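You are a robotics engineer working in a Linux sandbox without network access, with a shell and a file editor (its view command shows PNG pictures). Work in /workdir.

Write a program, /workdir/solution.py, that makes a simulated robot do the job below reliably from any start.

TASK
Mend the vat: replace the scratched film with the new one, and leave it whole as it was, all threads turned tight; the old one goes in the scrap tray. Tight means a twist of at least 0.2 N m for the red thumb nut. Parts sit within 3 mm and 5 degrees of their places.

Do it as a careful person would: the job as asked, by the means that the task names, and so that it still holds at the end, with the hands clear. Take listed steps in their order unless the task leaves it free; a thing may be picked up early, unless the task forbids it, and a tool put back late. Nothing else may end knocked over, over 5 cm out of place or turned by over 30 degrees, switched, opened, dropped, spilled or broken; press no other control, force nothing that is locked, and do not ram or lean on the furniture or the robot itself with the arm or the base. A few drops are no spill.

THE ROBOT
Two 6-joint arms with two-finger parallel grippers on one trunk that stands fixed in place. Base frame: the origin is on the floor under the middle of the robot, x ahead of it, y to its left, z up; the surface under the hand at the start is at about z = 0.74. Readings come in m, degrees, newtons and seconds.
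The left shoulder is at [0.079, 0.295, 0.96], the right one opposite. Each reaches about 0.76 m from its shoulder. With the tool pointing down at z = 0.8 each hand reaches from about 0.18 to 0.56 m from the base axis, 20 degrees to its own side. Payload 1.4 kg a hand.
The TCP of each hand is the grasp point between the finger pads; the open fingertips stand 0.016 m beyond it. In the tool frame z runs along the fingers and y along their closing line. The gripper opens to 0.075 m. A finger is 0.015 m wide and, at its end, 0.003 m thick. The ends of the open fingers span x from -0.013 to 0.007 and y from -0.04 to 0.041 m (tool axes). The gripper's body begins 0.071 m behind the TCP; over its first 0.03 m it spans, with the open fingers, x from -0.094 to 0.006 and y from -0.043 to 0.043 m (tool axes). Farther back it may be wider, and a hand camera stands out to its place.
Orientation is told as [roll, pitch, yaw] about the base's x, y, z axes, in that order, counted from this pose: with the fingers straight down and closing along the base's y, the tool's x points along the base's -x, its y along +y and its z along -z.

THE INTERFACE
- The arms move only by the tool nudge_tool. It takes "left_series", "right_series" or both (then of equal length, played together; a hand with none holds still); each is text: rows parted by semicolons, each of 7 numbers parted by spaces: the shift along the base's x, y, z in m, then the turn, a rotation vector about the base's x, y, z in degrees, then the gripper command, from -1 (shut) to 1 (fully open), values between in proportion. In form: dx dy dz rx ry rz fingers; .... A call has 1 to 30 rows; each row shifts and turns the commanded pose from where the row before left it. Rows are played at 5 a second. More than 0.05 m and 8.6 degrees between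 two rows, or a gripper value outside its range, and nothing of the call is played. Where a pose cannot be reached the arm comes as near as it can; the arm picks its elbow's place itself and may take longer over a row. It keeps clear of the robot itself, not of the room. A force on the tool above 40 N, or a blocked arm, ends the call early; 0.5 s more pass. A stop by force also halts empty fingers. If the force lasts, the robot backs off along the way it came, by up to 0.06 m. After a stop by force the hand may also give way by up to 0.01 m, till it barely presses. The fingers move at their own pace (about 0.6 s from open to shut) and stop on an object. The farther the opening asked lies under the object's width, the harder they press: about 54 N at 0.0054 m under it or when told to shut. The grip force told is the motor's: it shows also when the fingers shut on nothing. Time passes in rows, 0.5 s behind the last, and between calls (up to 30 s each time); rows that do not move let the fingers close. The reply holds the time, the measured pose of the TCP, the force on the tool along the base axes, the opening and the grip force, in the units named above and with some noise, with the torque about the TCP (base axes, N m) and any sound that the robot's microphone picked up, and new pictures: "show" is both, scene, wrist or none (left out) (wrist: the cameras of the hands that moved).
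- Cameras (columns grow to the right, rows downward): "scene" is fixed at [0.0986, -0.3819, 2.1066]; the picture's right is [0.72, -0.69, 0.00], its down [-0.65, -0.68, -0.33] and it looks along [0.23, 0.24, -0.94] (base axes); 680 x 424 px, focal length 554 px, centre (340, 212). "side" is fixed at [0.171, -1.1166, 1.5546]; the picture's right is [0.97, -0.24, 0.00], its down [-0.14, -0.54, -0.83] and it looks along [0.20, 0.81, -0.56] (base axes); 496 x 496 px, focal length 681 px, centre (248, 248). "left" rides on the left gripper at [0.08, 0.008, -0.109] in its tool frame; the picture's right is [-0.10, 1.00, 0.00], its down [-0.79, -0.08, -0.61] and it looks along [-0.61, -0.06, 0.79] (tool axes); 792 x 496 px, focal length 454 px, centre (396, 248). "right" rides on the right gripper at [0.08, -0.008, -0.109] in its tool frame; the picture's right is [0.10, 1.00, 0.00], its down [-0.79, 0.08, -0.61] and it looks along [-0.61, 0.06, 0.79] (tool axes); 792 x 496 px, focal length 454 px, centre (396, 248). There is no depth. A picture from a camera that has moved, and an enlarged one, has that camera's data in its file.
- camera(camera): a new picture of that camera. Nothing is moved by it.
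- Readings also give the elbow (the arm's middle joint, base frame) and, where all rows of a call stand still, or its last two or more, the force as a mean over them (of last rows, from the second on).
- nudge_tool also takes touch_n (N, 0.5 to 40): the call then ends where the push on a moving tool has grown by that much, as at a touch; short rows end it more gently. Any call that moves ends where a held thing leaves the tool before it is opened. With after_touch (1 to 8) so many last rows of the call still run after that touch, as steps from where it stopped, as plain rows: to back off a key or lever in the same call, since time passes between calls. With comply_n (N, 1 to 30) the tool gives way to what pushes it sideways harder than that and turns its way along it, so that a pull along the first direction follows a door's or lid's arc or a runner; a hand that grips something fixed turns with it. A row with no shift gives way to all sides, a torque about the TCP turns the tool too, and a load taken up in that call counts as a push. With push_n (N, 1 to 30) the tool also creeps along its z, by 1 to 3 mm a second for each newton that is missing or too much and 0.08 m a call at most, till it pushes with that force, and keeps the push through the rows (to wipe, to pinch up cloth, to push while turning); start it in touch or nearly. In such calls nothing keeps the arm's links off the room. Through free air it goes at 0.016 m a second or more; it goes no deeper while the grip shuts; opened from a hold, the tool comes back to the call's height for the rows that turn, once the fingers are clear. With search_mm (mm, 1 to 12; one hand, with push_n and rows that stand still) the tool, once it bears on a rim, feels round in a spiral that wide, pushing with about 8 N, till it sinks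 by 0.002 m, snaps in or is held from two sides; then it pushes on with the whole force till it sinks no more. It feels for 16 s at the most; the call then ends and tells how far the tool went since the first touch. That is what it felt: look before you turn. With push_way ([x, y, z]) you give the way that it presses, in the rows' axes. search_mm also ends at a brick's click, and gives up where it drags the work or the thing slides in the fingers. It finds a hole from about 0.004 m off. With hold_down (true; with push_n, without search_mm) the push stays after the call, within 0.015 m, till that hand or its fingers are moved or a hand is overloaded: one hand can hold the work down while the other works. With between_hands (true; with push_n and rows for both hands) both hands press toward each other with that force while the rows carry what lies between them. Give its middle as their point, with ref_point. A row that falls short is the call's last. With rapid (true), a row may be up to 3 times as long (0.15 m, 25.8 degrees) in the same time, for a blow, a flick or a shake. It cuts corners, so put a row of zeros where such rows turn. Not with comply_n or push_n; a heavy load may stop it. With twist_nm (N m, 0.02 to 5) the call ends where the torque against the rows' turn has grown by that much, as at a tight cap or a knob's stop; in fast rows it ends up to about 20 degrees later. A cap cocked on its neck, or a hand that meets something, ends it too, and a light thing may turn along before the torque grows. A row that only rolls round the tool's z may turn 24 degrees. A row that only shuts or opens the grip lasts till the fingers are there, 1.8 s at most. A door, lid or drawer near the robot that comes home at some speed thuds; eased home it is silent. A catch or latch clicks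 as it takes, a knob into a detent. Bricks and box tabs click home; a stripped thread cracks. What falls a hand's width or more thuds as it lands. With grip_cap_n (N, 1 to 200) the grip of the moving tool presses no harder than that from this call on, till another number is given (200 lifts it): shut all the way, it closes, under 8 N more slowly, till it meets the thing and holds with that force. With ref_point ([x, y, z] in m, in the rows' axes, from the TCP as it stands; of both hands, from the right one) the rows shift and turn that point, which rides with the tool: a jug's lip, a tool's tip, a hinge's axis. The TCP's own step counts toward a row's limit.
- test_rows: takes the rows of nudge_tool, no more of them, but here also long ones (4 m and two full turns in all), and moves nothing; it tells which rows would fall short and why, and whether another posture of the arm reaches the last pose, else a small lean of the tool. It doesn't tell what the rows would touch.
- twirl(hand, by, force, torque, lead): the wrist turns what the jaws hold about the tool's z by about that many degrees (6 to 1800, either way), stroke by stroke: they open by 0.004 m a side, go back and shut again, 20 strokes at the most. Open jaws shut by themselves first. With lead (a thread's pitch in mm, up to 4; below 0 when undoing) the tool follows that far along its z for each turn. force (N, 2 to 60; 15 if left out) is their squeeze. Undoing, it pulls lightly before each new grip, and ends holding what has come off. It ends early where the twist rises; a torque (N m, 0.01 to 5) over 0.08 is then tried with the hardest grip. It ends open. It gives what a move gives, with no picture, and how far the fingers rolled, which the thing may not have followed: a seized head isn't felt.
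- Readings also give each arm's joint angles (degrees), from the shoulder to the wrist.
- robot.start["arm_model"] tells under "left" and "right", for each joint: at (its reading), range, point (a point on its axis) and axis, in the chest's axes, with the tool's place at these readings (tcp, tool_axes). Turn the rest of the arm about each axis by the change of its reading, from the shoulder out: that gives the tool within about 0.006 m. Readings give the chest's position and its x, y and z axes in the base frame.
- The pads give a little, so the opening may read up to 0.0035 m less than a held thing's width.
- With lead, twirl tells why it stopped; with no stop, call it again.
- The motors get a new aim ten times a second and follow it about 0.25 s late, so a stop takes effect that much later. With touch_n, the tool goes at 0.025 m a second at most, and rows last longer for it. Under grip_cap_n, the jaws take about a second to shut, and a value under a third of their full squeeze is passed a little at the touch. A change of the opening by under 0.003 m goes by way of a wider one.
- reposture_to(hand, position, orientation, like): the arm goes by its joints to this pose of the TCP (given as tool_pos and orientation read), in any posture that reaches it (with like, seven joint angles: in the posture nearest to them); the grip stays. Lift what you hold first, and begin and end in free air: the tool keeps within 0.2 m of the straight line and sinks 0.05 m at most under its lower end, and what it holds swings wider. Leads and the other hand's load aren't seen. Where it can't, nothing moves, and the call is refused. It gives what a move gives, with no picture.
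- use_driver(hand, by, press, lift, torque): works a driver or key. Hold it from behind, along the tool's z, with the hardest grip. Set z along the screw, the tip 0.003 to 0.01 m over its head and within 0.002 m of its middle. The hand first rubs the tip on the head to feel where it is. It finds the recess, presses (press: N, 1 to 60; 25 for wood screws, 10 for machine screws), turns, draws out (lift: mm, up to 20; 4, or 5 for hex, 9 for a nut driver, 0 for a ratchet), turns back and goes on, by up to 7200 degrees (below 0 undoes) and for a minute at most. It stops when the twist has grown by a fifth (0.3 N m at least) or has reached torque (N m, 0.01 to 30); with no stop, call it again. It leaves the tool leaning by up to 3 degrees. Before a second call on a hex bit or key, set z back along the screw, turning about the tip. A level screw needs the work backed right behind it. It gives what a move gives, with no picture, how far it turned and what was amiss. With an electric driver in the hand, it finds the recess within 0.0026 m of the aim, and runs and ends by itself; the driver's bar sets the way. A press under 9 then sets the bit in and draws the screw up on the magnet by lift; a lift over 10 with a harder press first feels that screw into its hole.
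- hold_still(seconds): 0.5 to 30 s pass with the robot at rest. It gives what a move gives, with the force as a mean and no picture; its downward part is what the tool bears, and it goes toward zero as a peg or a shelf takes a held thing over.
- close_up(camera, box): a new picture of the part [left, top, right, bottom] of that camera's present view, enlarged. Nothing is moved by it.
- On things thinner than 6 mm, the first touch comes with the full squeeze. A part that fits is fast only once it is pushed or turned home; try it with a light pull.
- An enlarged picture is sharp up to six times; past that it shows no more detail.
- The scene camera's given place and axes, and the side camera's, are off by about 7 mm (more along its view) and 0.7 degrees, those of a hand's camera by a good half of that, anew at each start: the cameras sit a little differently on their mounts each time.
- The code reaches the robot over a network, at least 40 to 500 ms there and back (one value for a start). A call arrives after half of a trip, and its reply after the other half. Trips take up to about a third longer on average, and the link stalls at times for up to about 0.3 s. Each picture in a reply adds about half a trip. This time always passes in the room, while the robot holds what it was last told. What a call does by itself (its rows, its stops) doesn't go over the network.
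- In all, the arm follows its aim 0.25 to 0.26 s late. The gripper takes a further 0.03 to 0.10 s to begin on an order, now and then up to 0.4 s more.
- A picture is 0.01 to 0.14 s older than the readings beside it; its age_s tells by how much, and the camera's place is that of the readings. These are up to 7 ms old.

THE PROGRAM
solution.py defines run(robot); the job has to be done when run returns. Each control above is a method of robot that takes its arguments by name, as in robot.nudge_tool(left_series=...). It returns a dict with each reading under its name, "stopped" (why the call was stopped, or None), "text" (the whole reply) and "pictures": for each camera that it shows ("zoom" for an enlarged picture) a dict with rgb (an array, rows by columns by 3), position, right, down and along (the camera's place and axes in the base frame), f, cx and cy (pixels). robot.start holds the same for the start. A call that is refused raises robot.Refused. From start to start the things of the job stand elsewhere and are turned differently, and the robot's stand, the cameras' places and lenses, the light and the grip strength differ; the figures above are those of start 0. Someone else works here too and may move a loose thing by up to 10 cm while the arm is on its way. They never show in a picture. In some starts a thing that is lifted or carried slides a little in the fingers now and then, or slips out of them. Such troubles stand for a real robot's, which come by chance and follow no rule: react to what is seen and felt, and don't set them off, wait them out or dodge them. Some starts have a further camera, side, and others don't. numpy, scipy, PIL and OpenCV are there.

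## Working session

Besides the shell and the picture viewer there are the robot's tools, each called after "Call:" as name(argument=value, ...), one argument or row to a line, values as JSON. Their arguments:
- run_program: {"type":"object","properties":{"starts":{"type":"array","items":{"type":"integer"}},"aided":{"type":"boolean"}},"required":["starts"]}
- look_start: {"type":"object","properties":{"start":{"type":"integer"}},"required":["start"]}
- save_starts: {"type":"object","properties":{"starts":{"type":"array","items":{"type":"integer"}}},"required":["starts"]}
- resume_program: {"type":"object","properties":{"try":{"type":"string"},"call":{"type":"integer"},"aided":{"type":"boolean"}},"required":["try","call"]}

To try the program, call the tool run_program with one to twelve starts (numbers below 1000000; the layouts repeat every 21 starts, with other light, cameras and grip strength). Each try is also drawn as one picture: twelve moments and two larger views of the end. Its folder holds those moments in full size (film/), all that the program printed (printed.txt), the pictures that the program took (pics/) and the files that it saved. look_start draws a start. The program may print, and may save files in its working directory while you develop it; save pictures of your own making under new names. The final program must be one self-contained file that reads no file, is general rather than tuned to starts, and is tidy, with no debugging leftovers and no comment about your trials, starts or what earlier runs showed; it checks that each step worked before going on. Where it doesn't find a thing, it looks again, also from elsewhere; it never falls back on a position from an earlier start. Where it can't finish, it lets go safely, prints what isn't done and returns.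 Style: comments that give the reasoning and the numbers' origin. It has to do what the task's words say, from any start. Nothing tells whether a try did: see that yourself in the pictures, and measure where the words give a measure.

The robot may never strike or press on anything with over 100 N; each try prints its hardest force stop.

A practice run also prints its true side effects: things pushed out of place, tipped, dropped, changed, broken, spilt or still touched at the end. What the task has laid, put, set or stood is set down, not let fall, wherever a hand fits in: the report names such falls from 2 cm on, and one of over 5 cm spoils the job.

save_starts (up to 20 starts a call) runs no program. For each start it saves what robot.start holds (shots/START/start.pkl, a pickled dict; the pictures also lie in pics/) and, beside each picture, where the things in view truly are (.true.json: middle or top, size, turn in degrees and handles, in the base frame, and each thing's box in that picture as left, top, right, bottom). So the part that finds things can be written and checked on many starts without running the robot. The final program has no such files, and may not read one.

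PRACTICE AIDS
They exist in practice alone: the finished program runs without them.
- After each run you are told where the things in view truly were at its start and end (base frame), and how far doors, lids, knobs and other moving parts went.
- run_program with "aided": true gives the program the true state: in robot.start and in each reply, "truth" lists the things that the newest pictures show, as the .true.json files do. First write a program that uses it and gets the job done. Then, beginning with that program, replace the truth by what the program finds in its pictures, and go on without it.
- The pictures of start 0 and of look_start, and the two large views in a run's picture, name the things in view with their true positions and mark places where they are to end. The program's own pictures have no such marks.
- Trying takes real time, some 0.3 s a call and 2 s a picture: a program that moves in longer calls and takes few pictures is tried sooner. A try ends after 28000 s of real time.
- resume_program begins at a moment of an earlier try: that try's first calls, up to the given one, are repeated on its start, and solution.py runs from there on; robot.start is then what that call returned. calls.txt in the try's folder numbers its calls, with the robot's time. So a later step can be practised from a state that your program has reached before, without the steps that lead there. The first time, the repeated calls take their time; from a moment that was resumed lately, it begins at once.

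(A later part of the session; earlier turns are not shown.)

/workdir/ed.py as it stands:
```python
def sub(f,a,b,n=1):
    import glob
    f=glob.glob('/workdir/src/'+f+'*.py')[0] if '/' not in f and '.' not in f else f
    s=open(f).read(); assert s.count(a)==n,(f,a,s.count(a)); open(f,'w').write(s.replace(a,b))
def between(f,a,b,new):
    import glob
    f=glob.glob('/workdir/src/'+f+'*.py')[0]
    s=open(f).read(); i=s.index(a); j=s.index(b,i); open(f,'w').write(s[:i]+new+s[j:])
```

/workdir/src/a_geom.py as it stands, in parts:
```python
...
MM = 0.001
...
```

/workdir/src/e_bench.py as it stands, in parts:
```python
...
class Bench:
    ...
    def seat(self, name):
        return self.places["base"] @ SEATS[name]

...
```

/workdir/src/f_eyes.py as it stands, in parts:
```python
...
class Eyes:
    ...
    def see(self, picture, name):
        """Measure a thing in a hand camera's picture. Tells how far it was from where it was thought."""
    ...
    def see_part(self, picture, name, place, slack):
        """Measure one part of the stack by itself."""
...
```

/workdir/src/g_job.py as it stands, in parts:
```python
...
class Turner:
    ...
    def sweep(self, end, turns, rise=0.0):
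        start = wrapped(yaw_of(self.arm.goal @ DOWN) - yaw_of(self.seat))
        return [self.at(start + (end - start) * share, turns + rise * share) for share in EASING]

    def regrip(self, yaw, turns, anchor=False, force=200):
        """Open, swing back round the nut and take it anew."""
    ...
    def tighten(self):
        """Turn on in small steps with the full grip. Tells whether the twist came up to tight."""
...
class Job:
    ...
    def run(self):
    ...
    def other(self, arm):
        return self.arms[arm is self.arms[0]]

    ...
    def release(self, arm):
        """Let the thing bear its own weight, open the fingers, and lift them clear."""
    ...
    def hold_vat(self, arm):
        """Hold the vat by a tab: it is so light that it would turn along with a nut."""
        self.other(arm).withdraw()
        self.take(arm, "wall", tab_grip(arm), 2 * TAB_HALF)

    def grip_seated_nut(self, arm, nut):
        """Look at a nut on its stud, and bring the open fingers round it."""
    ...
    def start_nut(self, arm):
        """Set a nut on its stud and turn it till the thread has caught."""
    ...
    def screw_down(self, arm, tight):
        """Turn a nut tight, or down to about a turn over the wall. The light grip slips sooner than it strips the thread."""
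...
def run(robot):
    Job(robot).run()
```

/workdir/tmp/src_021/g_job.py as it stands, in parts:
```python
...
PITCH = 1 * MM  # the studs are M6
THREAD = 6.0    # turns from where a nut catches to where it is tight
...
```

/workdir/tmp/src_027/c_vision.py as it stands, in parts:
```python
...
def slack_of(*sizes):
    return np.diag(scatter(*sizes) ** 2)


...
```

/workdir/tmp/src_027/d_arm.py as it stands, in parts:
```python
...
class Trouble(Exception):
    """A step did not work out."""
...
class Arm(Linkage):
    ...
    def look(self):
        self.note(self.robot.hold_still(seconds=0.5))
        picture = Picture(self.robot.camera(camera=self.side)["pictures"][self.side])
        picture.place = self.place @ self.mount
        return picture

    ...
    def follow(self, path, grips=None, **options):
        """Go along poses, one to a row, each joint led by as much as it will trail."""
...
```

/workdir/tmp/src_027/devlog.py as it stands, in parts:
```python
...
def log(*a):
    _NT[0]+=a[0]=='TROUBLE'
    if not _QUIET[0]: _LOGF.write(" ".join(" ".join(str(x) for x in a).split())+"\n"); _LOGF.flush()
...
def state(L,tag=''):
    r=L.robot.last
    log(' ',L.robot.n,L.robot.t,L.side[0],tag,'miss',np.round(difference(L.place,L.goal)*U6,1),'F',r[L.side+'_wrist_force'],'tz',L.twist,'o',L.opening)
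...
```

```bash
cd /workdir && cat src/g_job.py
```

```text
# ----------------------------------------------------------------------------
# The job
# ----------------------------------------------------------------------------

TIGHT = 0.5  # N m as read: the 0.2 asked for, and room for the rub on the wall and in the wrist
SWINGS = ((-100, 100), (-90, 90), (-100, 60), (-60, 100), (-60, 60), (-100, 20), (-20, 100), (-35, 35))
EASING = np.cumsum([0.5] + [1] * 7 + [0.5]) / 8  # a stroke in nine rows, gentle at both ends

# A hole finds its stud from about 1.5 mm off. Sight is good to 1 mm across the vat, but only to
# 3 mm along it, where the camera looks aslant. The arm is too soft to rub a thing round on
# the studs, so after two misses it is set down beside the aim.
PECKS = [shift(x * MM, y * MM) for x, y in ((0, 0), (0, 0), (2, 0), (-2, 0), (0, 1.5), (0, -1.5), (3.5, 0), (-3.5, 0),
                                            (2, 2), (-2, -2), (2, -2), (-2, 2))]


class Turner:
    """An arm that turns a nut on its stud in strokes. Its yaws count from the arm's bearing."""

    def __init__(self, arm, seat):
        self.arm = arm
        self.centre(seat)
        for self.low, self.high in SWINGS:
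            # Tried a little towards the other hand, to have something to spare.
            sweep = [shift(y=-8 * MM * arm.outward) @ self.at(yaw, 0) for yaw in np.linspace(self.low, self.high, 11)]
            if arm.gets_through(*sweep) and arm.can_follow(arm.route(sweep[0], 30) + sweep):
                self.stroke = (self.high - self.low) / 360  # in turns
                return
        raise Trouble(f"the {arm.side} hand has no room to turn the nut")

    def centre(self, seat):
        self.seat = lying(*seat[:2, 3], self.arm.bearing(seat), seat[2, 3])

    def nut_at(self, yaw, turns):
        """The nut's pose when it is undone by so many turns."""
        return self.seat @ shift(z=turns * PITCH) @ turn(z=yaw)

    def at(self, yaw, turns):
        return self.nut_at(yaw, np.clip(turns, 0, THREAD + 0.5)) @ NUT_GRIP

    def sweep(self, end, turns, rise=0.0):
        start = wrapped(yaw_of(self.arm.goal @ DOWN) - yaw_of(self.seat))
        return [self.at(start + (end - start) * share, turns + rise * share) for share in EASING]

    def regrip(self, yaw, turns, anchor=False, force=200):
        """Open, swing back round the nut and take it anew."""
        arm = self.arm
        arm.follow([arm.goal] * 2 + self.sweep(yaw, turns), [2 * NUT_RADIUS + 10 * MM] * 11, rapid=True)
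        state(arm, 'open')
        if anchor:
            arm.anchor()
        arm.set_grip(0, grip_cap_n=force)
        if arm.opening < 1.5 * NUT_RADIUS:
            raise Trouble("the nut is not between the fingers")

    def tighten(self):
        """Turn on in small steps with the full grip. Tells whether the twist came up to tight."""
        arm, twists = self.arm, []
        yaw = (self.low + self.high) / 2 + 30
        self.regrip(yaw, 0)
        for _ in range(15):
            yaw -= 2 if arm.twist > TIGHT / 2 else 4  # against a stop, each degree adds 0.13 N m
            arm.follow([self.at(yaw, 0)])
            state(arm, 'tighten')
            twists.append(arm.twist)
            # Weak fingers slip round the nut a little under that twist.
            if arm.twist > TIGHT or sum(twist > 0.75 * TIGHT for twist in twists) > 4:
                return True
        return False


class Job:
    """The steps of mending the vat. Each can be begun again after a mishap."""

    def __init__(self, robot):
        self.arms = [Arm(robot, "left"), Arm(robot, "right")]
        self.bench = Bench(self.arms)
        self.eyes = Eyes(robot, self.bench)
        self.home = None       # where the vat stood
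        self.workplace = None  # where it is worked on
        self.lost = set()      # what has to be sought before going on

    def steps(self):
        left, right = self.arms
        return [("find the things", self.find_things),
                ("bring the vat in reach of both hands", self.bring_vat_in_reach),
                ("measure the left arm", self.eyes.calibrate, left, True),
                ("measure the right arm", self.eyes.calibrate, right, True),
                ("find room for the wall", self.reserve_room),
                ("take off the left nut", self.take_nut_off, left),
                ("take off the right nut", self.take_nut_off, right),
                ("take off the wall", self.put_aside, "wall"),
                ("take off the sealing ring", self.put_aside, "ring"),
                ("put the old film in the tray", self.scrap_old_film),
                ("put on the new film", self.put_on, "new film"),
                ("put on the sealing ring", self.put_on, "ring"),
                ("put on the wall", self.put_on, "wall"),
                ("start the left nut", self.start_nut, left),
                ("start the right nut", self.start_nut, right),
                # One tight nut alone would lever up the wall's other end.
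                ("run the left nut down", self.screw_down, left, False),
                ("screw the right nut tight", self.screw_down, right, True),
                ("screw the left nut tight", self.screw_down, left, True),
                ("put the vat back", self.put_vat_back),
                ("check the result", self.check_result)]

    def run(self):
        steps = self.steps()
        for number, (title, *step) in enumerate(steps):
            checkpoint(self, number, title)
            if not self.persist(title, *step):
                with contextlib.suppress(Trouble):
                    self.let_go()
                print("Not done:", "; ".join(title for title, *_ in steps[number:]))
                return
        print("The vat is mended.")

    def persist(self, title, step, *arguments):
        self.bench.mishaps.clear()
        for attempt in range(10):
            try:
                if attempt:
                    self.let_go()
                    self.look_round()
                step(*arguments)
                return True
            except Trouble as trouble:
                print(f"Could not {title} this time: {trouble}.")
                log('TROUBLE', title, trouble)
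                self.bench.mishaps.extend(arm.goal for arm in self.arms)
                if isinstance(trouble, Lost):
                    self.lost.add(trouble.name)
        return False

    # --- Getting back to a known state

    def let_go(self):
        """Set down what is carried, and take both hands away."""
        for arm in sorted(self.arms, key=lambda arm: arm.held is not None):
            if arm.held and arm.opening < SHAPES[arm.held].width / 2:
                self.lost.add(self.bench.company(arm.held)[0])
            elif arm.held:
                self.lay_down(arm)
            if arm.grip == 0:
                self.release(arm)
        withdraw(*self.arms)

    def look_round(self):
        bench = self.bench
        for name in sorted(self.lost):
            if name != "base":
                bench.take_off(name)
            self.eyes.seek_by_hand(name)
            self.lost.remove(name)
            if bench.is_next_on_stack(name):
                bench.put_on(name)
        self.eyes.survey(*(name for name, place in bench.places.items()
                           if name not in bench.stack[1:] and bench.room(name, [place])[0] > 0))
        if self.workplace is not None and apart(bench.places["base"], self.workplace) > 0.015 and bench.vat_handle:
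            self.bring_vat_in_reach()

    # --- Taking and putting

    def other(self, arm):
        return self.arms[arm is self.arms[0]]

    def take(self, arm, name, grip, width=None):
        """Look at a thing from just over the grip, go down and shut the fingers on it."""
        width, bench, places = width or SHAPES[name].width, self.bench, self.bench.places
        arm.travel(backed_off(places[name] @ grip, 0.05), width + PLAY)
        if self.eyes.see(arm.look(), name) > 0.01:
            if not bench.allows(arm, [places[name] @ grip], width + PLAY, bench.points(bench.company(name))):
                raise Trouble(f"the {name} has moved, and needs another grip")
            arm.move(backed_off(places[name] @ grip, 0.05))
            self.eyes.see(arm.look(), name)
        goal = places[name] @ grip
        arm.move(backed_off(goal, 0.022))
        arm.settle(goal, 0.8 * MM)
        before = arm.place
        arm.set_grip(0, grip_cap_n=200)
        state(arm, 'took ' + name)
        if abs(arm.opening - width) > 4 * MM:
            raise Trouble(f"the fingers missed the {name}")
        # Shutting centres the thing between the fingers.
        return shift(y=-(inverse(before) @ goal)[1, 3]) @ inverse(before) @ places[name]

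    def pick_up(self, arm, name, grip):
        arm.load = self.take(arm, name, grip)
        arm.held = name

    def move_load(self, arm, *places, stride=0.02):
        """Move the carried thing through these poses of its own."""
        arm.burden = sum(WEIGHTS[part] for part in self.bench.company(arm.held))
        try:
            arm.move(*(place @ inverse(arm.load) for place in places), stride=stride)
        finally:
            self.bench.note(arm.held, arm.place @ arm.load)
        state(arm, 'moved ' + arm.held)
        if arm.opening < SHAPES[arm.held].width / 2:
            raise Trouble(f"the {arm.held} slipped from the fingers")

    def carry(self, arm, target):
        """Lift the carried thing, and bring it over a target."""
        rise, across = self.bench.way(arm.held, arm.goal @ arm.load, target)
        self.move_load(arm, *rise, stride=8 * MM)
        self.move_load(arm, *across)

    def set_down(self, arm, target):
        """Lower the carried thing till it rests, and let go. The soft arm takes up the last 2 mm."""
        name = arm.held
        self.move_load(arm, shift(z=8 * MM) @ target, shift(z=-2 * MM) @ target, stride=6 * MM)
        short = self.bench.places[name][2, 3] - target[2, 3]
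        if short > 2 * MM:  # stretched far out, the arm is held up by its friction
            self.move_load(arm, shift(z=-2 * MM - min(short, 6 * MM)) @ target, stride=3 * MM)
        if self.bench.places[name][2, 3] > target[2, 3] + 6 * MM:
            raise Trouble(f"something lies under the {name}")
        self.release(arm)
        if tilt_of(target) > 5:
            raise Lost(name)
        self.bench.note(name, levelled(target, target[2, 3]))
        self.eyes.see(arm.look(), name)

    def release(self, arm):
        """Let the thing bear its own weight, open the fingers, and lift them clear."""
        if arm.burden:
            arm.burden = 0.0
            arm.send([arm.wanted])
        arm.held = None
        arm.set_grip(arm.opening + PLAY)
        arm.trim = np.zeros(6)
        arm.move(backed_off(arm.place, np.clip(TRAVEL_HEIGHT - arm.place[2, 3], 0.02, 0.05)), stride=0.012)

    def lay_down(self, arm, user=None):
        """Put the carried thing on a free spot of the table close by, handy for the arm that uses it next."""
        self.other(arm).withdraw()
        bench, name, start, user = self.bench, arm.held, arm.place @ arm.load, user or arm
        points, grip = bench.points(bench.company(name)), inverse(arm.load)
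        spots = bench.free_spots(name, yaw_of(start) + np.array(turns_of(name, 30, 30)),
                                 lambda spot: apart(spot, start) + 2 * max(0, abs(user.distance(spot) - 0.35) - 0.05))
        if name in NUTS:
            attitude = righted(arm.load)
            spots = [lying(*spot[:2, 3], arm.bearing(spot) + swing, TABLE - lowest(name, attitude)) @ attitude
                     for spot in spots[:300] for swing in (0, 60, -60)]
        elif name in bench.stack:
            spots = [spot @ SEATS[name] for spot in spots]
        for spot in spots[:900]:
            # It may land a little aside, and the hand has to get at it again.
            around = [shift(x, y) @ spot @ grip for x, y in circle(0.012, 0, 6)]
            if bench.allows(arm, around, SHAPES[name].width + PLAY, points):
                rise, across = bench.way(name, start, spot)
                path = [place @ grip for place in (rise[-1], *across[::-2][::-1])]
                if not bench.crosses_clutter(name, across[1:]) and arm.can_follow(path + around):
                    self.carry(arm, spot)
                    self.set_down(arm, spot)
                    return
        self.lower_blindly(arm)

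    def lower_blindly(self, arm):
        """For want of a free spot, rest the carried thing on whatever is under it."""
        name = arm.held
        while arm.place[2, 3] < arm.goal[2, 3] + 5 * MM:
            self.move_load(arm, shift(z=-6 * MM) @ arm.goal @ arm.load)
        self.release(arm)
        raise Lost(self.bench.company(name)[0])

    def fetch(self, name, targets, last_resort=()):
        """Bring a frame over the best of some targets, by way of the table if no one grip suits both ends."""
        bench = self.bench
        for _ in range(3):
            withdraw(*self.arms)
            with bench.apart_from_stack(name):
                plan = self.first_leg(name, targets) or last_resort and self.first_leg(name, last_resort)
            if not plan:
                raise Trouble(f"no grip takes the {name} to its place")
            arm, grip, target = plan
            self.pick_up(arm, name, grip)
            bench.take_off(name)
            self.carry(arm, target)
            if any(target is wanted for wanted in (*targets, *last_resort)):
                return arm, target
            self.eyes.see_load(arm)
            self.set_down(arm, target)
        raise Trouble(f"the {name} gets no nearer to its place")

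    def first_leg(self, name, targets):
        """A plan that takes a frame to a target, or to a spot from where another one does; else None."""
        bench, start = self.bench, self.bench.places[name]
        for firm in (True, False):
            plan = bench.plan(name, targets, firm)
            if plan:
                return plan
            for spot in bench.free_spots(name, yaw_of(start) + np.array(turns_of(name, 60, 20)),
                                         lambda spot: apart(spot, start) + apart(spot, targets[0]))[:450:3]:
                with bench.supposing(name, spot):
                    onward = bench.plan(name, targets, firm)
                plan = onward and bench.plan(name, [spot], False)
                if plan:
                    return plan
        return None

    # --- The vat as a whole

    def find_things(self):
        withdraw(*self.arms)
        pictures = [self.eyes.first, self.eyes.overview()]
        self.bench.chart(pictures)
        self.eyes.survey("base", "tray", "new film")
        self.bench.chart(pictures)  # these three no longer count as clutter
        self.home = levelled(self.bench.places["base"])
        nearer, farther = sorted(self.arms, key=lambda arm: arm.distance(self.home))
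        self.eyes.calibrate(nearer, False)
        farther.errors[FOOT] = nearer.errors[FOOT]  # mostly the scene camera's error, so the same for both
< truncated lines 312-315 >
        for arm in self.arms:
            seat = place @ SEATS[arm.side + " nut"]
            nut = lying(*seat[:2, 3], arm.bearing(seat), seat[2, 3]) @ shift(0.01)
            for path in ([place @ SEATS["wall"] @ tab_grip(arm)], [nut @ turn(z=yaw) @ NUT_GRIP for yaw in (-90, 0, 90)]):
                if not self.bench.allows(arm, path, 2 * TAB_HALF + PLAY, points):
                    return False
        return True

    def films_can_be_swapped(self, place):
        """Whether with the vat here, even a little further off, one grip takes each film all the way."""
        bench = self.bench
        with bench.supposing("base", shift(0.01, 0.01) @ place), bench.apart_from_stack(*bench.stack[1:]):
            bench.places = {name: bench.places[name] for name in ("base", "old film", "new film", "tray")}
            return (bench.plan("old film", bench.tray_spots(), False)
                    and bench.plan("new film", [bench.seat("new film")], True))

    def bring_vat_in_reach(self):
        """Move the vat to where both hands work on it with ease, unless it stands flat at such a place."""
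        bench = self.bench
        start = bench.places["base"]

        def strain(place):
            stretches = [arm.distance(place @ SEATS[arm.side + " nut"]) for arm in self.arms]
            return sum(abs(stretch - 0.41) for stretch in stretches) + abs(yaw_of(place) + 90) / 500

        if tilt_of(start) > 1 or not self.workable(start) or not self.films_can_be_swapped(start):
            spots = bench.free_spots("base", range(-120, -29, 10), lambda spot: strain(spot) + 0.4 * apart(spot, start))
            spots = list(itertools.islice(filter(self.workable, spots), 60))
            moves = (self.move_vat([spot], firm) for choosy, firm in ((True, True), (False, True), (False, False))
                     for spot in spots if not choosy or self.films_can_be_swapped(spot))
            if not any(moves) and not self.workable(start):
                raise Trouble("there is no place where both hands reach the vat")
        self.workplace = bench.places["base"]

    def move_vat(self, spots, firm):
        """Carry the vat to the best of some spots. Tells whether there was a way."""
        name = self.bench.vat_handle
        plan = self.bench.plan(name, [spot @ SEATS[name] for spot in spots], firm,
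                               [arm for arm in self.arms if arm.measured])
        if plan:
            arm, grip, target = plan
            log('move vat', arm.side, target[:2, 3] * 1000, yaw_of(target))
            self.other(arm).withdraw()
            self.pick_up(arm, name, grip)
            self.carry(arm, target)
            self.set_down(arm, target)
        return plan is not None

    def put_vat_back(self):
        """Back to where it stood, or as near to that as leaves it clear of other things."""
        spots = [shift(x, y) @ self.home for x in (0, -0.015, 0.015) for y in (0, -0.015, 0.015)]
        place, self.workplace = self.bench.places["base"], None
        if apart(place, self.home) > 0.01 or abs(wrapped(yaw_of(place) - yaw_of(self.home))) > 5:
            withdraw(*self.arms)
            if not self.move_vat([spot for spot, room in zip(spots, self.bench.room("base", spots)) if room > 0], False):
                raise Trouble("the vat's place is taken")

    def check_result(self):
        self.eyes.survey("base", "tray", "old film")
        self.scrap_old_film()
        withdraw(*self.arms)

    # --- The frames

    def spots_aside(self, name):
        """Poses on the table where a frame could wait, the best first. Far down the list they are thinned out."""
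        bench, start = self.bench, self.bench.places[name]
        with bench.apart_from_stack(name):
            spots = bench.free_spots(name, yaw_of(start) + np.array(turns_of(name, 75, 15)), lambda spot: (
                apart(spot, start) + abs(wrapped(yaw_of(spot) - yaw_of(start))) / 600
                + min(abs(arm.distance(spot) - 0.4) for arm in self.arms)))
        return spots[:120:4] + spots[120:1200:30]

    def reserve_room(self):
        """Choose the wall's spot now, so that no nut is laid there."""
        with self.bench.apart_from_stack("wall"):
            plan = self.bench.plan("wall", self.spots_aside("wall"), True)
        self.bench.reserved = plan and plan[2]

    def put_aside(self, name):
        """Lift a frame off the studs and lay it on the table; if room is short, the ring goes on the wall."""
        bench = self.bench
        if bench.lies_apart(name, 0):
            return
        spots, bench.reserved = self.spots_aside(name), None
        if name == "ring":
            spots.append(levelled(bench.places["wall"], TABLE + WALL))
        arm, spot = self.fetch(name, spots)
        picture = self.eyes.see_load(arm)
        if spot[2, 3] > TABLE + PLATE:
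            self.eyes.see(picture, "wall")
            spot = bench.places["wall"] @ shift(z=WALL)
        self.set_down(arm, spot)

    def old_film_is_in_tray(self):
        inside = inverse(self.bench.places["tray"]) @ self.bench.places["old film"]
        return tilt_of(inside) < 3 and (abs(apply(inside, footprint("old film"))[:, :2]) < TRAY_HALF).all()

    def scrap_old_film(self):
        if self.old_film_is_in_tray():
            return
        self.eyes.survey("tray")
        with contextlib.suppress(Lost):  # the scene camera alone errs by up to 10 mm, which just does
            self.eyes.glance("tray")
        spots = self.bench.tray_spots()
        withdraw(*self.arms)
        if self.bench.stack == ["base"] and not self.first_leg("old film", spots):
            self.put_on("old film")  # it has fallen awkwardly, and from the studs there is a way
        arm, spot = self.fetch("old film", spots)
        self.eyes.see_load(arm)
        self.set_down(arm, spot)
        if not self.old_film_is_in_tray():
            raise Trouble("the old film does not lie flat in the tray")

    def put_on(self, name):
        """Thread a frame onto both studs and lower it to its seat."""
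        bench = self.bench
        if name in bench.stack:
            picture = self.eyes.glance("base")
        else:
            seat = bench.seat(name)
            arm, target = self.fetch(name, [seat], [seat @ turn(z=180)])  # both ends of a frame are alike
            arm.load = arm.load @ inverse(target) @ seat
            if not any(self.thread_on(arm, peck) for peck in PECKS):
                raise Trouble(f"the {name} does not go onto the studs")
            bench.put_on(name)
            self.release(arm)
            picture = arm.look()
            self.eyes.see(picture, "base")
        self.eyes.see_part(picture, name, bench.seat(name), slack_of(1, 0.5, 0.2, 0.5))

    def thread_on(self, arm, peck):
        """Try once to lower the carried frame along the studs. Tells whether it got to its seat."""
        name = arm.held
        self.eyes.see(self.eyes.see_load(arm), "base")
        seat = self.bench.seat(name)
        drop = STUD_TOP - SEATS[name][2, 3] - (WALL - WALL_TAB if name == "wall" else 0.0)
        self.touch_down(arm, seat @ peck @ shift(z=drop), 8 * MM)
        for level in (drop - 8 * MM, max(drop - 0.02, 0), -2 * MM):
            # From here on the studs guide the frame, and the arm stays where they hold it.
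            self.move_load(arm, slid(shift(z=level) @ seat, arm.place @ arm.load), stride=5 * MM)
            holes = apply(inverse(seat) @ arm.place @ arm.load, [(STUD_X, 0, 0), (-STUD_X, 0, 0)])
            log('   holes', round(level * 1000), (holes - [(STUD_X, 0, 0), (-STUD_X, 0, 0)]) * 1000)
            if holes[:, 2].max() > max(level, 0) + 5 * MM:
                self.move_load(arm, slid(shift(z=drop + CLEARANCE) @ seat, arm.place @ arm.load), stride=5 * MM)
                return False
        return True

    def touch_down(self, arm, resting, depth):
        """Aim the carried thing just over the studs' ends and go slowly down. Each mm that it
        falls short presses with about 0.3 N."""
        arm.settle(shift(z=4 * MM) @ resting @ inverse(arm.load), 0.6 * MM)
        self.move_load(arm, shift(z=-depth) @ resting, stride=2 * MM)

    # --- The nuts

    def hold_vat(self, arm):
        """Hold the vat by a tab: it is so light that it would turn along with a nut."""
        self.other(arm).withdraw()
        self.take(arm, "wall", tab_grip(arm), 2 * TAB_HALF)

    def grip_seated_nut(self, arm, nut):
        """Look at a nut on its stud, and bring the open fingers round it."""
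        turner = Turner(arm, self.bench.seat(nut))
        arm.travel(shift(z=0.03) @ turner.at(0, 0), 2 * NUT_RADIUS + 10 * MM)
        picture = arm.look()
        self.eyes.see(picture, "base")
        place = self.eyes.see_part(picture, nut, self.bench.places[nut], slack_of(1, 0.2, 0.1, 0.1))
        turner.centre(slid(self.bench.seat(nut), place))
        arm.settle(turner.at(0, self.bench.undone[nut]), 1.5 * MM)
        return turner

    def comes_off(self, arm, pull):
        """Whether the held nut follows the hand up. Each mm that it doesn't pulls with about 0.4 N."""
        before, goal = arm.place[2, 3], arm.goal
        arm.move(raised(goal, before + pull), stride=2.5 * MM)
        state(arm, 'pull %.1f' % ((arm.place[2, 3] - before) * 1000))
        if arm.place[2, 3] > before + pull / 2:
            return True
        arm.move(raised(goal, before), stride=4 * MM)
        return False

    def take_nut_off(self, arm):
        nut = arm.side + " nut"
        if nut in self.bench.stack:
            self.unscrew(arm, nut)
        self.make_handy(arm, nut)

    def unscrew(self, arm, nut):
        holder = self.other(arm)
        self.hold_vat(holder)
        turner = self.grip_seated_nut(arm, nut)
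        for number in range(int(1.6 * THREAD / turner.stroke)):
            turner.regrip(turner.low, self.bench.undone[nut], anchor=number % 3 == 2)
            arm.follow(turner.sweep(turner.high, self.bench.undone[nut], turner.stroke), rapid=True)
            self.bench.undone[nut] += turner.stroke
            state(arm, 'undone %.2f' % self.bench.undone[nut])
            # Near the thread's end the fingers may open only on a nut that is still fast.
            if self.bench.undone[nut] > THREAD - 0.6 and self.comes_off(arm, 12 * MM):
                break
        else:
            raise Trouble(f"the {nut} does not come off")
        self.bench.take_off(nut)
        arm.held, arm.load = nut, inverse(NUT_GRIP)
        self.move_load(arm, *(shift(z=0.02) @ turner.nut_at(yaw, 0) for yaw in (turner.high, 0)))
        self.release(holder)
        self.eyes.see_load(arm)
        self.lay_down(arm)

    def nut_grip(self, arm, nut, leans):
        """A grip on a loose nut that is clear of its neighbours, or None."""
        place, points = self.bench.places[nut], self.bench.points([nut])
        self.other(arm).withdraw()
        grips = sorted(nut_grips(arm, place, leans), key=lambda grip: self.bench.setbacks(place @ grip))
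        return next((grip for grip in grips
                     if self.bench.allows(arm, [place @ grip], 2 * NUT_RADIUS + PLAY, points)
                     and arm.can_follow(arm.route(shift(-6 * MM) @ place @ grip, 30))), None)

    def make_handy(self, user, nut):
        """See to it that a loose nut stands upright where its arm can take it for turning. Gives that grip."""
        for _ in range(4):
            grip = self.nut_grip(user, nut, [NUT_LEAN]) if self.bench.lies_apart(nut, 0) else None
            if grip is not None:
                return grip
            for arm in (user, self.other(user)):
                grip = self.nut_grip(arm, nut, [NUT_LEAN, 25, 37, 0])
                if grip is not None:
                    self.pick_up(arm, nut, grip)
                    self.lay_down(arm, user)
                    break
            else:
                break
        raise Trouble(f"neither hand gets at the {nut}")

    def start_nut(self, arm):
        """Set a nut on its stud and turn it till the thread has caught."""
        bench, nut = self.bench, arm.side + " nut"
        if nut in bench.stack:
            return
        grip = self.make_handy(arm, nut)
        turner = Turner(arm, bench.seat(nut))
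        self.pick_up(arm, nut, grip)
        resting = (STUD_TOP - SEATS[nut][2, 3]) / PITCH  # on the stud's end, in turns
        # A nut is the same all round, so its yaw may as well be the hand's.
        arm.load = arm.load @ turn(z=-yaw_of(NUT_GRIP @ arm.load))
        self.carry(arm, turner.nut_at(0, 0))
        for peck in PECKS:
            self.move_load(arm, *(shift(z=0.01) @ turner.nut_at(yaw, resting) for yaw in (0, turner.high)))
            self.eyes.see(self.eyes.see_load(arm), "base")
            turner.centre(peck @ bench.seat(nut))
            self.touch_down(arm, turner.nut_at(turner.high, resting), 7 * MM)
            log('   nut at', ((arm.place @ arm.load)[:3, 3] - turner.seat[:3, 3]) * 1000)
            self.move_load(arm, *(turner.nut_at(yaw, THREAD - 4) for yaw in np.linspace(turner.high, turner.low, 30)))
            if not self.comes_off(arm, 8 * MM):  # more would lift the vat
                bench.undone[nut] = THREAD - turner.stroke
                bench.put_on(nut)
                self.release(arm)
                return
            self.move_load(arm, shift(z=0.01) @ turner.nut_at(turner.low, resting))
        raise Trouble(f"the {nut} does not catch")

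    def screw_down(self, arm, tight):
        """Turn a nut tight, or down to about a turn over the wall. The light grip slips sooner than it strips the thread."""
        holder, nut = self.other(arm), arm.side + " nut"
        self.start_nut(arm)
        self.hold_vat(holder)
        turner = self.grip_seated_nut(arm, nut)
        for number in range(int(2.5 * THREAD / turner.stroke)):
            if not tight and self.bench.undone[nut] < 1.3:
                break
            turner.regrip(turner.high, self.bench.undone[nut], anchor=number % 3 == 2, force=25)
            ran = arm.follow(turner.sweep(turner.low, self.bench.undone[nut], -turner.stroke), rapid=True, twist_nm=0.22)
            self.bench.undone[nut] -= turner.stroke * ran
            state(arm, 'undone %.2f' % self.bench.undone[nut])
            if (not ran or self.bench.undone[nut] < -0.5) and turner.tighten():
                self.bench.undone[nut] = 0.0
                break
        else:
            raise Trouble(f"the {nut} does not go down")
        self.release(arm)
        picture = arm.look()
        self.eyes.see(picture, "base")
        place = self.eyes.see_part(picture, nut, self.bench.seat(nut), slack_of(0.5, 3, 0.1, 0.1))
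        if place[2, 3] > self.bench.seat(nut)[2, 3] + (2 if tight else 4) * MM:
            self.bench.undone[nut] = (place[2, 3] - self.bench.seat(nut)[2, 3]) / PITCH
            raise Trouble(f"the {nut} is short of the wall")
        self.release(holder)


def run(robot):
    Job(robot).run()
```

```bash
cd /workdir && grep -n "undone" src/[a-f]_*.py | head -20; grep -n -A8 "def vat_handle" src/e_bench.py; sed -n 305,320p src/g_job.py; cat ed.py; cat final.py; cat src/header.txt
```

```text
src/e_bench.py:95:        self.undone = dict.fromkeys(NUTS, 0.0)                    # turns short of tight
src/e_bench.py:106:        """A part's pose on the base, with a nut as high as it is undone."""
src/e_bench.py:107:        return SEATS[name] @ shift(z=np.clip(self.undone.get(name, 0), 0, THREAD) * PITCH)
src/e_bench.py:151:        return None if any(self.undone.values()) else "wall"
147:    def vat_handle(self):
148-        """The part by which the vat can be lifted as it now is, or None."""
149-        if self.stack == ["base"]:
150-            return "base"
151-        return None if any(self.undone.values()) else "wall"
152-
153-    def is_next_on_stack(self, name):
154-        """Whether a part that counts as loose lies on its seat, as it may after a fall."""
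155-        return (name in SEATS and name not in self.stack and abs(SEATS[name][2, 3] - self.stack_height) < MM
        self.bench.chart(pictures)
        self.eyes.survey("base", "tray", "new film")
        self.bench.chart(pictures)  # these three no longer count as clutter
        self.home = levelled(self.bench.places["base"])
        nearer, farther = sorted(self.arms, key=lambda arm: arm.distance(self.home))
        self.eyes.calibrate(nearer, False)
        farther.errors[FOOT] = nearer.errors[FOOT]  # mostly the scene camera's error, so the same for both

    def workable(self, place):
        """Whether with the vat here each hand can turn its nut, and hold the vat for the other."""
        points = self.bench.points(self.bench.stack)
        for arm in self.arms:
            seat = place @ SEATS[arm.side + " nut"]
            nut = lying(*seat[:2, 3], arm.bearing(seat), seat[2, 3]) @ shift(0.01)
            for path in ([place @ SEATS["wall"] @ tab_grip(arm)], [nut @ turn(z=yaw) @ NUT_GRIP for yaw in (-90, 0, 90)]):
                if not self.bench.allows(arm, path, 2 * TAB_HALF + PLAY, points):
def sub(f,a,b,n=1):
    import glob
    f=glob.glob('/workdir/src/'+f+'*.py')[0] if '/' not in f and '.' not in f else f
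    s=open(f).read(); assert s.count(a)==n,(f,a,s.count(a)); open(f,'w').write(s.replace(a,b))
def between(f,a,b,new):
    import glob
    f=glob.glob('/workdir/src/'+f+'*.py')[0]
    s=open(f).read(); i=s.index(a); j=s.index(b,i); open(f,'w').write(s[:i]+new+s[j:])
"""Builds the final solution.py from src/ (no dev calls)."""
import glob,re,sys,py_compile
s=open('/workdir/src/header.txt').read()+''.join(open(f).read() for f in sorted(glob.glob('/workdir/src/[a-z]_*.py')))
s=''.join(l for l in s.splitlines(True) if not re.match(r'\s*(log|state|snap|checkpoint)\(',l))
assert not re.search(r'(?<![.\w])(log|state|snap|checkpoint)\(|U6|robot\.n\b',re.sub(r'#.*','',s))
out=sys.argv[1] if len(sys.argv)>1 else '/workdir/solution.py'
open(out,'w').write(s); py_compile.compile(out,doraise=True)
print(len(s.splitlines()),'lines; longest',max(map(len,s.splitlines())))
"""Mends a resin vat by swapping its film.

The vat is a stack on two studs: base, film, sealing ring, wall and two thumb nuts. It is
brought in reach of both hands and taken apart; the old film goes in the scrap tray; the
stack is built again on the new film, screwed tight, and put back where it stood. One hand
holds the vat whenever the other turns a nut.

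Things are found by fitting the edges of their known shapes to pictures. Each step checks its
outcome, and after a mishap the program looks round and begins that step again.
"""
```

```bash
cd /workdir && cat src/d_arm.py
```

```text
# ----------------------------------------------------------------------------
# The arms. The readings come from the motors, and the real hand lies some degrees
# off them, so each arm has a model of its own errors, fitted to pictures.
# ----------------------------------------------------------------------------

class Trouble(Exception):
    """A step did not work out."""


class Lost(Trouble):
    """A thing is not where it was thought, and may lie any way up."""

    def __init__(self, name):
        super().__init__(f"the {name} is not where it should be")
        self.name = name


DOWN = pose(np.diag([-1.0, 1.0, -1.0]))  # the tool with its fingers straight down
JOINTS = [0, 1, 3, 4, 5, 6]              # the third of the seven told joints never moves
WRIST = shift(-0.0445, 0, -0.166)        # where the last two axes cross, in the tool frame
OPEN = 75 * MM
TRAVEL_HEIGHT = TABLE + 0.115            # the fingertips pass 25 mm over the whole vat

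# A moving joint trails its aim by this much, held back by its friction.
FRICTION_LAG = np.array([0.18, 0.45, 0.4, 0.25, 0.25, 0.25]) * DEG
STIFFNESS = np.array([80, 80, 80, 10, 10, 10])  # N m a radian, from how the joints yield to a load

# Plans keep this far from the joints' ends, which leaves room for corrections by sight.
SPARE = np.array([4, 4, 10, 3, 3, 4]) * DEG

# An arm's errors, their usual values and their scatter: six joint offsets, six sags per
# metre of lever, a step of the arm's foot, and a shift of the fingers on the wrist.
OFFSETS, SAGS, FOOT, FINGERS = slice(0, 6), slice(6, 12), slice(12, 18), slice(18, 21)
USUAL_ERRORS = np.r_[np.zeros(6), np.array([0, -1.1, 1.6, -8.8, -4, 0]) * DEG, np.zeros(9)]
ERROR_SCATTER = np.r_[np.array([0.01, 1, 1.5, 3, 3, 3, 0.01, 0.5, 1, 2, 3, 0.01]) * DEG,
                      scatter(20, 4, 0.5, 1.2), np.array([1, 0.5, 1]) * MM]


def tool_at(point, yaw, lean=0.0):
    """The tool with its fingertips at a point, leaning so that they point along the yaw."""
    return shift(*point) @ turn(z=yaw) @ turn(y=-lean) @ DOWN @ shift(z=-TIP)


class Linkage:
    """The geometry of one arm."""

    def __init__(self, start, side):
        model = start["arm_model"][side]
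        chest = from_axes(*start["chest axes"], start["chest position"])
        self.rest = np.array(model["at"])[JOINTS] * DEG
        self.limits = np.array(model["range"])[JOINTS].T * DEG + np.array([[3], [-3]]) * DEG
        self.limits[0, 2] = 18 * DEG  # a straighter elbow makes small moves coarse
        self.points = apply(chest, np.array(model["point"])[JOINTS])
        self.axes = np.array(model["axis"])[JOINTS] @ chest[:3, :3].T
        self.axes /= norm(self.axes, axis=1, keepdims=True)
        self.tool = chest @ from_axes(*model["tool_axes"], model["tcp"])
        self.foot = self.points[0]
        self.errors, self.measured = USUAL_ERRORS.copy(), False

    def as_read(self, angles):
        """The tool's pose as the robot reckons it, and its change with each joint."""
        turned, moved_by = np.eye(3), np.zeros(3)
        axes, points = np.empty((6, 3)), np.empty((6, 3))
        for joint, (axis, point) in enumerate(zip(self.axes, self.points)):
            axes[joint], points[joint] = turned @ axis, turned @ point + moved_by
            turned = turned @ cv2.Rodrigues(axis * (angles[joint] - self.rest[joint]))[0]
            moved_by = points[joint] - turned @ point
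        tool = pose(turned, moved_by) @ self.tool
        return tool, np.vstack([np.cross(axes, tool[:3, 3] - points).T, axes.T])

    def levers(self, angles, point):
        """The lever on each joint of a weight at a point of the tool."""
        tool, rates = self.as_read(angles)
        x, y, _ = tool[:3, :3] @ point
        return rates[2] + rates[3] * y - rates[4] * x

    def actual(self, angles, errors=None):
        """The tool's true pose at these readings, and its change with each joint."""
        errors = self.errors if errors is None else errors
        levers = self.levers(angles, (-0.0445, 0, -0.13))  # the gripper's middle, on the roll axis
        tool, rates = self.as_read(angles + errors[OFFSETS] + errors[SAGS] * levers)
        return stepped(errors[FOOT]) @ tool @ shift(*errors[FINGERS]), rates

    def fit_errors(self, views, place, slack):
        """Fit the errors to views (joint angles, pose in the tool frame) of a thing that stands
        within some slack of a pose. Gives the mean misfit, in units of a view's usual scatter."""
        count = len(USUAL_ERRORS)

        def misfits(values):
            errors, truly = USUAL_ERRORS + values[:count] * ERROR_SCATTER, place @ stepped(values[count:] * slack)
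            misses = [difference(self.actual(angles, errors)[0] @ seen, truly) for angles, seen in views]
            return np.r_[values, (misses / scatter(0.6, 0.25, 0.1, 0.15)).ravel()]

        values = np.zeros(count + 6)
        for _ in range(4):
            here = misfits(values)
            slopes = np.array([misfits(values + step) - here for step in 0.2 * np.eye(len(values))]).T / 0.2
            values -= np.linalg.lstsq(slopes, here, rcond=None)[0]
        self.errors, self.measured = USUAL_ERRORS + values[:count] * ERROR_SCATTER, True
        return norm(misfits(values)) / np.sqrt(6 * len(views))

    def solve(self, goal, angles, model=None):
        """The joint angles that bring the tool to a pose, or None."""
        scale = np.repeat([1, 0.2], 3)
        for _ in range(25):
            tool, rates = (model or self.actual)(angles)
            miss, rates = difference(goal, tool) * scale, rates * scale[:, None]
            if norm(miss) < 0.02 * MM:
                return angles
            step = np.linalg.solve(rates.T @ rates + 1e-5 * np.eye(6), rates.T @ miss)
            angles = angles + step * min(1, 0.4 / abs(step).max())
            if model is None:
                angles = np.clip(angles, *self.limits)
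        return None

    def postures(self, path, angles, spare=0.0):
        """The joint angles along a path, or None where they come within spare of a limit."""
        found = []
        for goal in path:
            angles = self.solve(goal, angles)
            if angles is None or (angles - spare < self.limits[0]).any() or (angles + spare > self.limits[1]).any():
                return None
            found.append(angles)
        return found

    def gets_through(self, *path):
        """Whether the arm can come down to a path, follow it, and go up again."""
        ends = [raised(place, TRAVEL_HEIGHT) for place in (path[0], path[-1])]
        return self.postures([ends[0], *path, ends[1]], self.rest, SPARE) is not None

    def bearing(self, place):
        return np.arctan2(place[1, 3] - self.foot[1], place[0, 3] - self.foot[0]) / DEG

    def distance(self, place):
        return norm(place[:2, 3] - self.foot[:2])


class Arm(Linkage):
    """One arm, moved by true poses of its tool."""

    def __init__(self, robot, side):
        super().__init__(robot.start, side)
        self.robot, self.side = robot, side
        self.outward = 1 if side == "left" else -1
        self.angles = self.rest
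        self.note(robot.start)
        self.grip = OPEN     # the opening asked for
        self.held = None     # the name of the thing that is being carried
        self.load = shift()  # its pose in the tool frame
        self.burden = 0.0    # how much of its weight the arm bears
        self.start_afresh()
        picture = Picture(robot.start["pictures"][side])
        self.mount, self.mount_merit = inverse(self.tool) @ picture.place, 0.0
        self.told_mount = self.mount
        self.measure_mount(picture)

    def start_afresh(self):
        """Go on from where the arm stands, as the robot does after a stop."""
        self.aim = self.as_read(self.angles)[0]  # the robot's commanded pose, which the rows shift
        self.wanted = np.clip(self.angles, self.limits[0] + DEG, self.limits[1] - DEG)  # the last row's posture
        self.trim = np.zeros(6)                  # what the joints have shown to need on top of that

    def measure_mount(self, picture):
        """Find the camera's pose on the hand from where it sees the open fingers. They hardly
        show against something dark, so the clearest of all pictures counts."""
        picture.place = self.told_mount
        fit = refine(picture, [(hand_shape(self.opening), shift())], [0], slack_of(6, 6, 0.4, 0.4),
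                     (40, 25, 15, 8, 4, 2, 2))
        if fit.merit > self.mount_merit:
            self.mount, self.mount_merit = inverse(fit.place) @ self.told_mount, fit.merit
            log('mount', self.side, round(fit.merit, 2), as_step(inverse(fit.place)) * U6)
        picture.place = self.place @ self.mount

    def note(self, reply):
        side = self.side
        axes = Rotation.from_euler("xyz", reply[side + "_orientation"], degrees=True).as_matrix()
        told = np.array(reply[side + "_joint angles"])[JOINTS] * DEG
        # The pose is told more finely than the joint angles are.
        finer = self.solve(pose(axes, reply[side + "_tool_pos"]) @ DOWN, told, self.as_read)
        self.angles = told if finer is None else finer
        self.opening = reply[side + "_opening"]
        self.twist = reply[side + "_ft_torque"][2]
        return reply

    @property
    def place(self):
        return self.actual(self.angles)[0]

    @property
    def goal(self):
        return self.actual(self.wanted)[0]

    def look(self):
        self.note(self.robot.hold_still(seconds=0.5))
        picture = Picture(self.robot.camera(camera=self.side)["pictures"][self.side])
        picture.place = self.place @ self.mount
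        return picture

    def rows(self, aims, grips):
        steps = [difference(*pair) for pair in zip(aims, [self.aim, *aims])]
        fingers = [1 if grip >= OPEN else grip / 0.038 - 1 for grip in grips]  # 38 mm to a unit
        return [" ".join(f"{value:.6f}" for value in (*step[:3], *step[3:] / DEG, finger))
                for step, finger in zip(steps, fingers)]

    def send(self, postures, grips=None, **options):
        """Play joint postures, one to a row. Tells whether they ran without a stop on twist."""
        aims, openings = [self.aim], []
        longest = np.array([0.049, 8.5]) * (3 if options.get("rapid") else 1)
        for posture, self.grip in zip(postures, grips or [self.grip] * len(postures)):
            bearing = self.burden * self.levers(posture, self.load[:3, 3]) / STIFFNESS
            part = line(aims[-1], self.as_read(posture + self.trim + bearing)[0], *longest)
            aims, openings = aims + part, openings + [self.grip] * len(part)
        rows, self.aim = self.rows(aims[1:], openings), aims[-1]
        for first in range(0, len(rows), 30):
            series = {self.side + "_series": ";".join(rows[first:first + 30])}
            reply = self.note(self.robot.nudge_tool(**series, **options))
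            why = reply["stopped"] or next((key for key in reply if "out of reach" in key), None)
            if why:
                self.start_afresh()
                if not reply["stopped"]:
                    self.anchor()
                if "torque grew" not in why:
                    raise Trouble(why)
                return False
        return True

    def anchor(self):
        """Give the commanded pose outright, since over many rows it drifts from their sum."""
        orientation = Rotation.from_matrix((self.aim @ DOWN)[:3, :3]).as_euler("xyz", degrees=True)
        with contextlib.suppress(self.robot.Refused):
            self.note(self.robot.reposture_to(
                hand=self.side, position=self.aim[:3, 3].tolist(), orientation=orientation.tolist(),
                like=np.insert(self.angles / DEG, 2, 0).tolist()))

    def follow(self, path, grips=None, **options):
        """Go along poses, one to a row, each joint led by as much as it will trail."""
        postures = self.postures(path, self.wanted, -1e-6)
        if postures is None:
            raise Trouble(f"the {self.side} arm cannot reach {path[-1][:3, 3].round(3)}")
        motion = np.diff([self.wanted, *postures], axis=0)
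        led = list(postures + FRICTION_LAG * np.clip(motion / (0.1 * DEG), -1, 1))
        self.wanted = postures[-1]
        return self.send(led + [led[-1], self.wanted], grips and grips + grips[-1:] * 2, **options)

    def move(self, *goals, stride=0.03):
        self.follow(lines(self.goal, goals, stride))

    def route(self, goal, swing, drawn_in=1.0):
        """The way to a pose: up, across by the joints, and down. By choice the arm swings round
        drawn in as far as at the nearer end, since something tall may stand further out."""
        up = raised(self.goal, TRAVEL_HEIGHT)
        first, last = self.solve(up, self.wanted), self.solve(raised(goal, TRAVEL_HEIGHT), self.rest)
        if first is None:  # stretched to the full, the arm has to draw back as it rises
            first = self.solve(shift(*0.05 * (self.foot - up[:3, 3])) @ up, self.wanted)
        if first is None or last is None:
            raise Trouble(f"the {self.side} arm has no way to {goal[:3, 3].round(3)}")
        inner, outer = (first, last) if self.distance(up @ WRIST) < self.distance(goal @ WRIST) else (last, first)
        swinging = (outer + drawn_in * (inner - outer))[1:]
        postures = [first]
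        for end in (np.r_[first[0], swinging], np.r_[last[0], swinging], last):
            count = int(np.ceil(abs(end - postures[-1]).max() / (swing * DEG) - 1e-6))
            postures += list(np.linspace(postures[-1], end, count + 1)[1:])
        return [raised(self.actual(angles)[0], TRAVEL_HEIGHT) for angles in postures] + [goal]

    def travel(self, goal, opening):
        """Take the empty hand to a pose, clear of the robot's body. It opens only once it is over the things."""
        drawn_in = next((share for share in (1, 0.5, 0) if self.can_follow(self.route(goal, 20, share))), 1)
        up, *onward = self.route(goal, 6, drawn_in)
        rise, rest = line(self.goal, up, 0.02), lines(up, onward, 0.045, 8)
        self.follow(rise + rest, [self.grip] * len(rise) + [opening] * len(rest))

    def withdraw(self):
        """Go aside, out of the scene camera's view of the work and of the other arm's way."""
        aside = tool_at((0.26, 0.5 * self.outward, 0.955), 45 * self.outward)
        if apart(self.goal, aside) > 0.05:
            self.travel(aside, OPEN)
            self.anchor()

    def can_follow(self, path):
        """Whether the arm gets along a path without meeting the robot itself."""
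        postures = self.postures(path, self.wanted)
        if postures is None:
            return False
        rows = self.rows([self.as_read(angles)[0] for angles in postures], [self.grip] * len(path))
        reply = self.robot.test_rows(**{self.side + "_series": ";".join(rows)})
        return self.side + " hand would fall short" not in reply

    def settle(self, goal, within):
        """Move in free air, then lean on the joints till the readings agree with the goal.
        They stick and slip by up to a millimetre, so this takes a few tries."""
        self.move(goal, stride=6 * MM)
        urge = np.zeros(6)
        for attempt in range(10):
            miss = difference(goal, self.place) * (1, 1, 0.6, 0.03, 0.03, 0.1)
            if norm(miss) < within * (1 + attempt / 8) or norm(miss) > 0.008:
                break
            # What goes beyond the friction is the load's pull, and stays for later moves.
            urge = urge + self.wanted - self.angles
            lasting = urge - np.clip(urge, -FRICTION_LAG, FRICTION_LAG)
            self.trim, urge = np.clip(self.trim + lasting, -1.5 * DEG, 1.5 * DEG), urge - lasting
            self.send([self.wanted + urge])
        log('   settle', attempt, difference(self.place, goal) * U6, 'trim', self.trim / DEG)
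        if not self.held or norm(miss) > 2 * within:  # no load's pull, then, but something it leans on
            self.trim = np.zeros(6)
        if norm(miss) > 3 * MM:
            raise Trouble(f"something is in the way of the {self.side} hand")

    def set_grip(self, opening, **options):
        self.grip = opening
        self.send([self.wanted] * 3, **options)


def withdraw(first, second):
    """Take both arms aside. The first may have to wait for the second."""
    with contextlib.suppress(Trouble):
        first.withdraw()
    second.withdraw()
    first.withdraw()
```

```bash
cd /workdir && cp -r src tmp/src_029 && cat > tmp/e60.py <<'EOF'
from ed import *
sub('g_','''SWINGS = (''','''SQUEEZE = 0.65  # turns: a nut presses on the wall for a little over its last half turn
SWINGS = (''')
sub('g_','''                return True
        return False


class Job:''','''                return True
        return False

    def ease(self, turns):
        """Turn a tight nut back by so many turns."""
        strokes = int(np.ceil(turns / self.stroke))
        for _ in range(strokes):
            self.regrip(self.low, 0)
            self.arm.follow(self.sweep(self.low + 360 * turns / strokes, 0), rapid=True)


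class Job:''')
sub('g_','''                # One tight nut alone would lever up the wall's other end.
                ("run the left nut down", self.screw_down, left, False),
                ("screw the right nut tight", self.screw_down, right, True),
                ("screw the left nut tight", self.screw_down, left, True),
''','''                # One tight nut alone levers up the wall's other end. For the seal to be pressed
                # evenly, the left nut just touches the wall while the right one is tightened.
                ("run the left nut down", self.screw_down, left, SQUEEZE),
                ("screw the right nut tight", self.screw_down, right, 0.0),
                ("screw the left nut tight", self.screw_down, left, 0.0),
''')
between('g_','    def screw_down(self, arm, tight):','\n\ndef run(robot):','''    def screw_down(self, arm, slack):
        """Turn a nut tight, and then back by some turns of slack."""
        holder, nut = self.other(arm), arm.side + " nut"
        self.start_nut(arm)
        self.hold_vat(holder)
        turner = self.grip_seated_nut(arm, nut)
        for number in range(int(2.5 * THREAD / turner.stroke)):
            # Fast strokes stop late, so they get a light grip, which slips sooner than it strips the thread.
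            turner.regrip(turner.high, self.bench.undone[nut], anchor=number % 3 == 2, force=25)
            ran = arm.follow(turner.sweep(turner.low, self.bench.undone[nut], -turner.stroke), rapid=True, twist_nm=0.22)
            self.bench.undone[nut] -= turner.stroke * ran
            state(arm, 'undone %.2f' % self.bench.undone[nut])
            if (not ran or self.bench.undone[nut] < -0.5) and turner.tighten():
                break
        else:
            raise Trouble(f"the {nut} does not go down")
        self.bench.undone[nut] = slack
        turner.ease(slack)
        self.release(arm)
        self.release(holder)
        picture = arm.look()
        self.eyes.see(picture, "base")
        place = self.eyes.see_part(picture, nut, self.bench.seat(nut), slack_of(0.5, 3, 0.1, 0.1))
        log('   nut height', (place[2, 3] - self.bench.seat(nut)[2, 3]) * 1000)
        if place[2, 3] > self.bench.seat(nut)[2, 3] + 2 * MM:
            self.bench.undone[nut] += (place[2, 3] - self.bench.seat(nut)[2, 3]) / PITCH
            raise Trouble(f"the {nut} is short of the wall")
''')
EOF
python3 -c "import sys;sys.path.insert(0,'.');exec(open('tmp/e60.py').read())" && tail -35 src/g_job.py && cat mk_all.sh && ./mk_all.sh 0 5 2>&1 | cut -c1-300 | tail -30
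```

```text
                return
            self.move_load(arm, shift(z=0.01) @ turner.nut_at(turner.low, resting))
        raise Trouble(f"the {nut} does not catch")

    def screw_down(self, arm, slack):
        """Turn a nut tight, and then back by some turns of slack."""
        holder, nut = self.other(arm), arm.side + " nut"
        self.start_nut(arm)
        self.hold_vat(holder)
        turner = self.grip_seated_nut(arm, nut)
        for number in range(int(2.5 * THREAD / turner.stroke)):
            # Fast strokes stop late, so they get a light grip, which slips sooner than it strips the thread.
            turner.regrip(turner.high, self.bench.undone[nut], anchor=number % 3 == 2, force=25)
            ran = arm.follow(turner.sweep(turner.low, self.bench.undone[nut], -turner.stroke), rapid=True, twist_nm=0.22)
            self.bench.undone[nut] -= turner.stroke * ran
            state(arm, 'undone %.2f' % self.bench.undone[nut])
            if (not ran or self.bench.undone[nut] < -0.5) and turner.tighten():
                break
        else:
            raise Trouble(f"the {nut} does not go down")
        self.bench.undone[nut] = slack
        turner.ease(slack)
        self.release(arm)
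        self.release(holder)
        picture = arm.look()
        self.eyes.see(picture, "base")
        place = self.eyes.see_part(picture, nut, self.bench.seat(nut), slack_of(0.5, 3, 0.1, 0.1))
        log('   nut height', (place[2, 3] - self.bench.seat(nut)[2, 3]) * 1000)
        if place[2, 3] > self.bench.seat(nut)[2, 3] + 2 * MM:
            self.bench.undone[nut] += (place[2, 3] - self.bench.seat(nut)[2, 3]) / PITCH
            raise Trouble(f"the {nut} is short of the wall")


def run(robot):
    Job(robot).run()
#!/bin/bash
cd /workdir; printf "%s\n" "$@" | xargs -P2 -I{} sh -c 'timeout 280 python3 mock.py {} 2>&1 | tail -4 | cut -c1-200 | uniq -c; grep -E "MOCK [^N]" tmp/mock{}/out.txt | cut -c1-30 | sort | uniq -c | head -4'
      1 The vat is mended.
      1 0 t 1142 cpu 75 tests 91 ['base', 'new film', 'ring', 'wall'] {'left nut': np.float64(6.569042688574377e-08), 'right nut': np.float64(1.7088265704027587e-05)} home [-33.  15.   0.] tray 1
      1 MOCK OFFAXIS 0.004168468855151
      1 The vat is mended.
      1 5 t 1168 cpu 77 tests 93 ['base', 'new film', 'ring', 'wall'] {'left nut': np.float64(0.0), 'right nut': np.float64(0.0)} home [-16.  -3.   0.] tray 5
      1 MOCK OFFAXIS 0.004428629172306
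```

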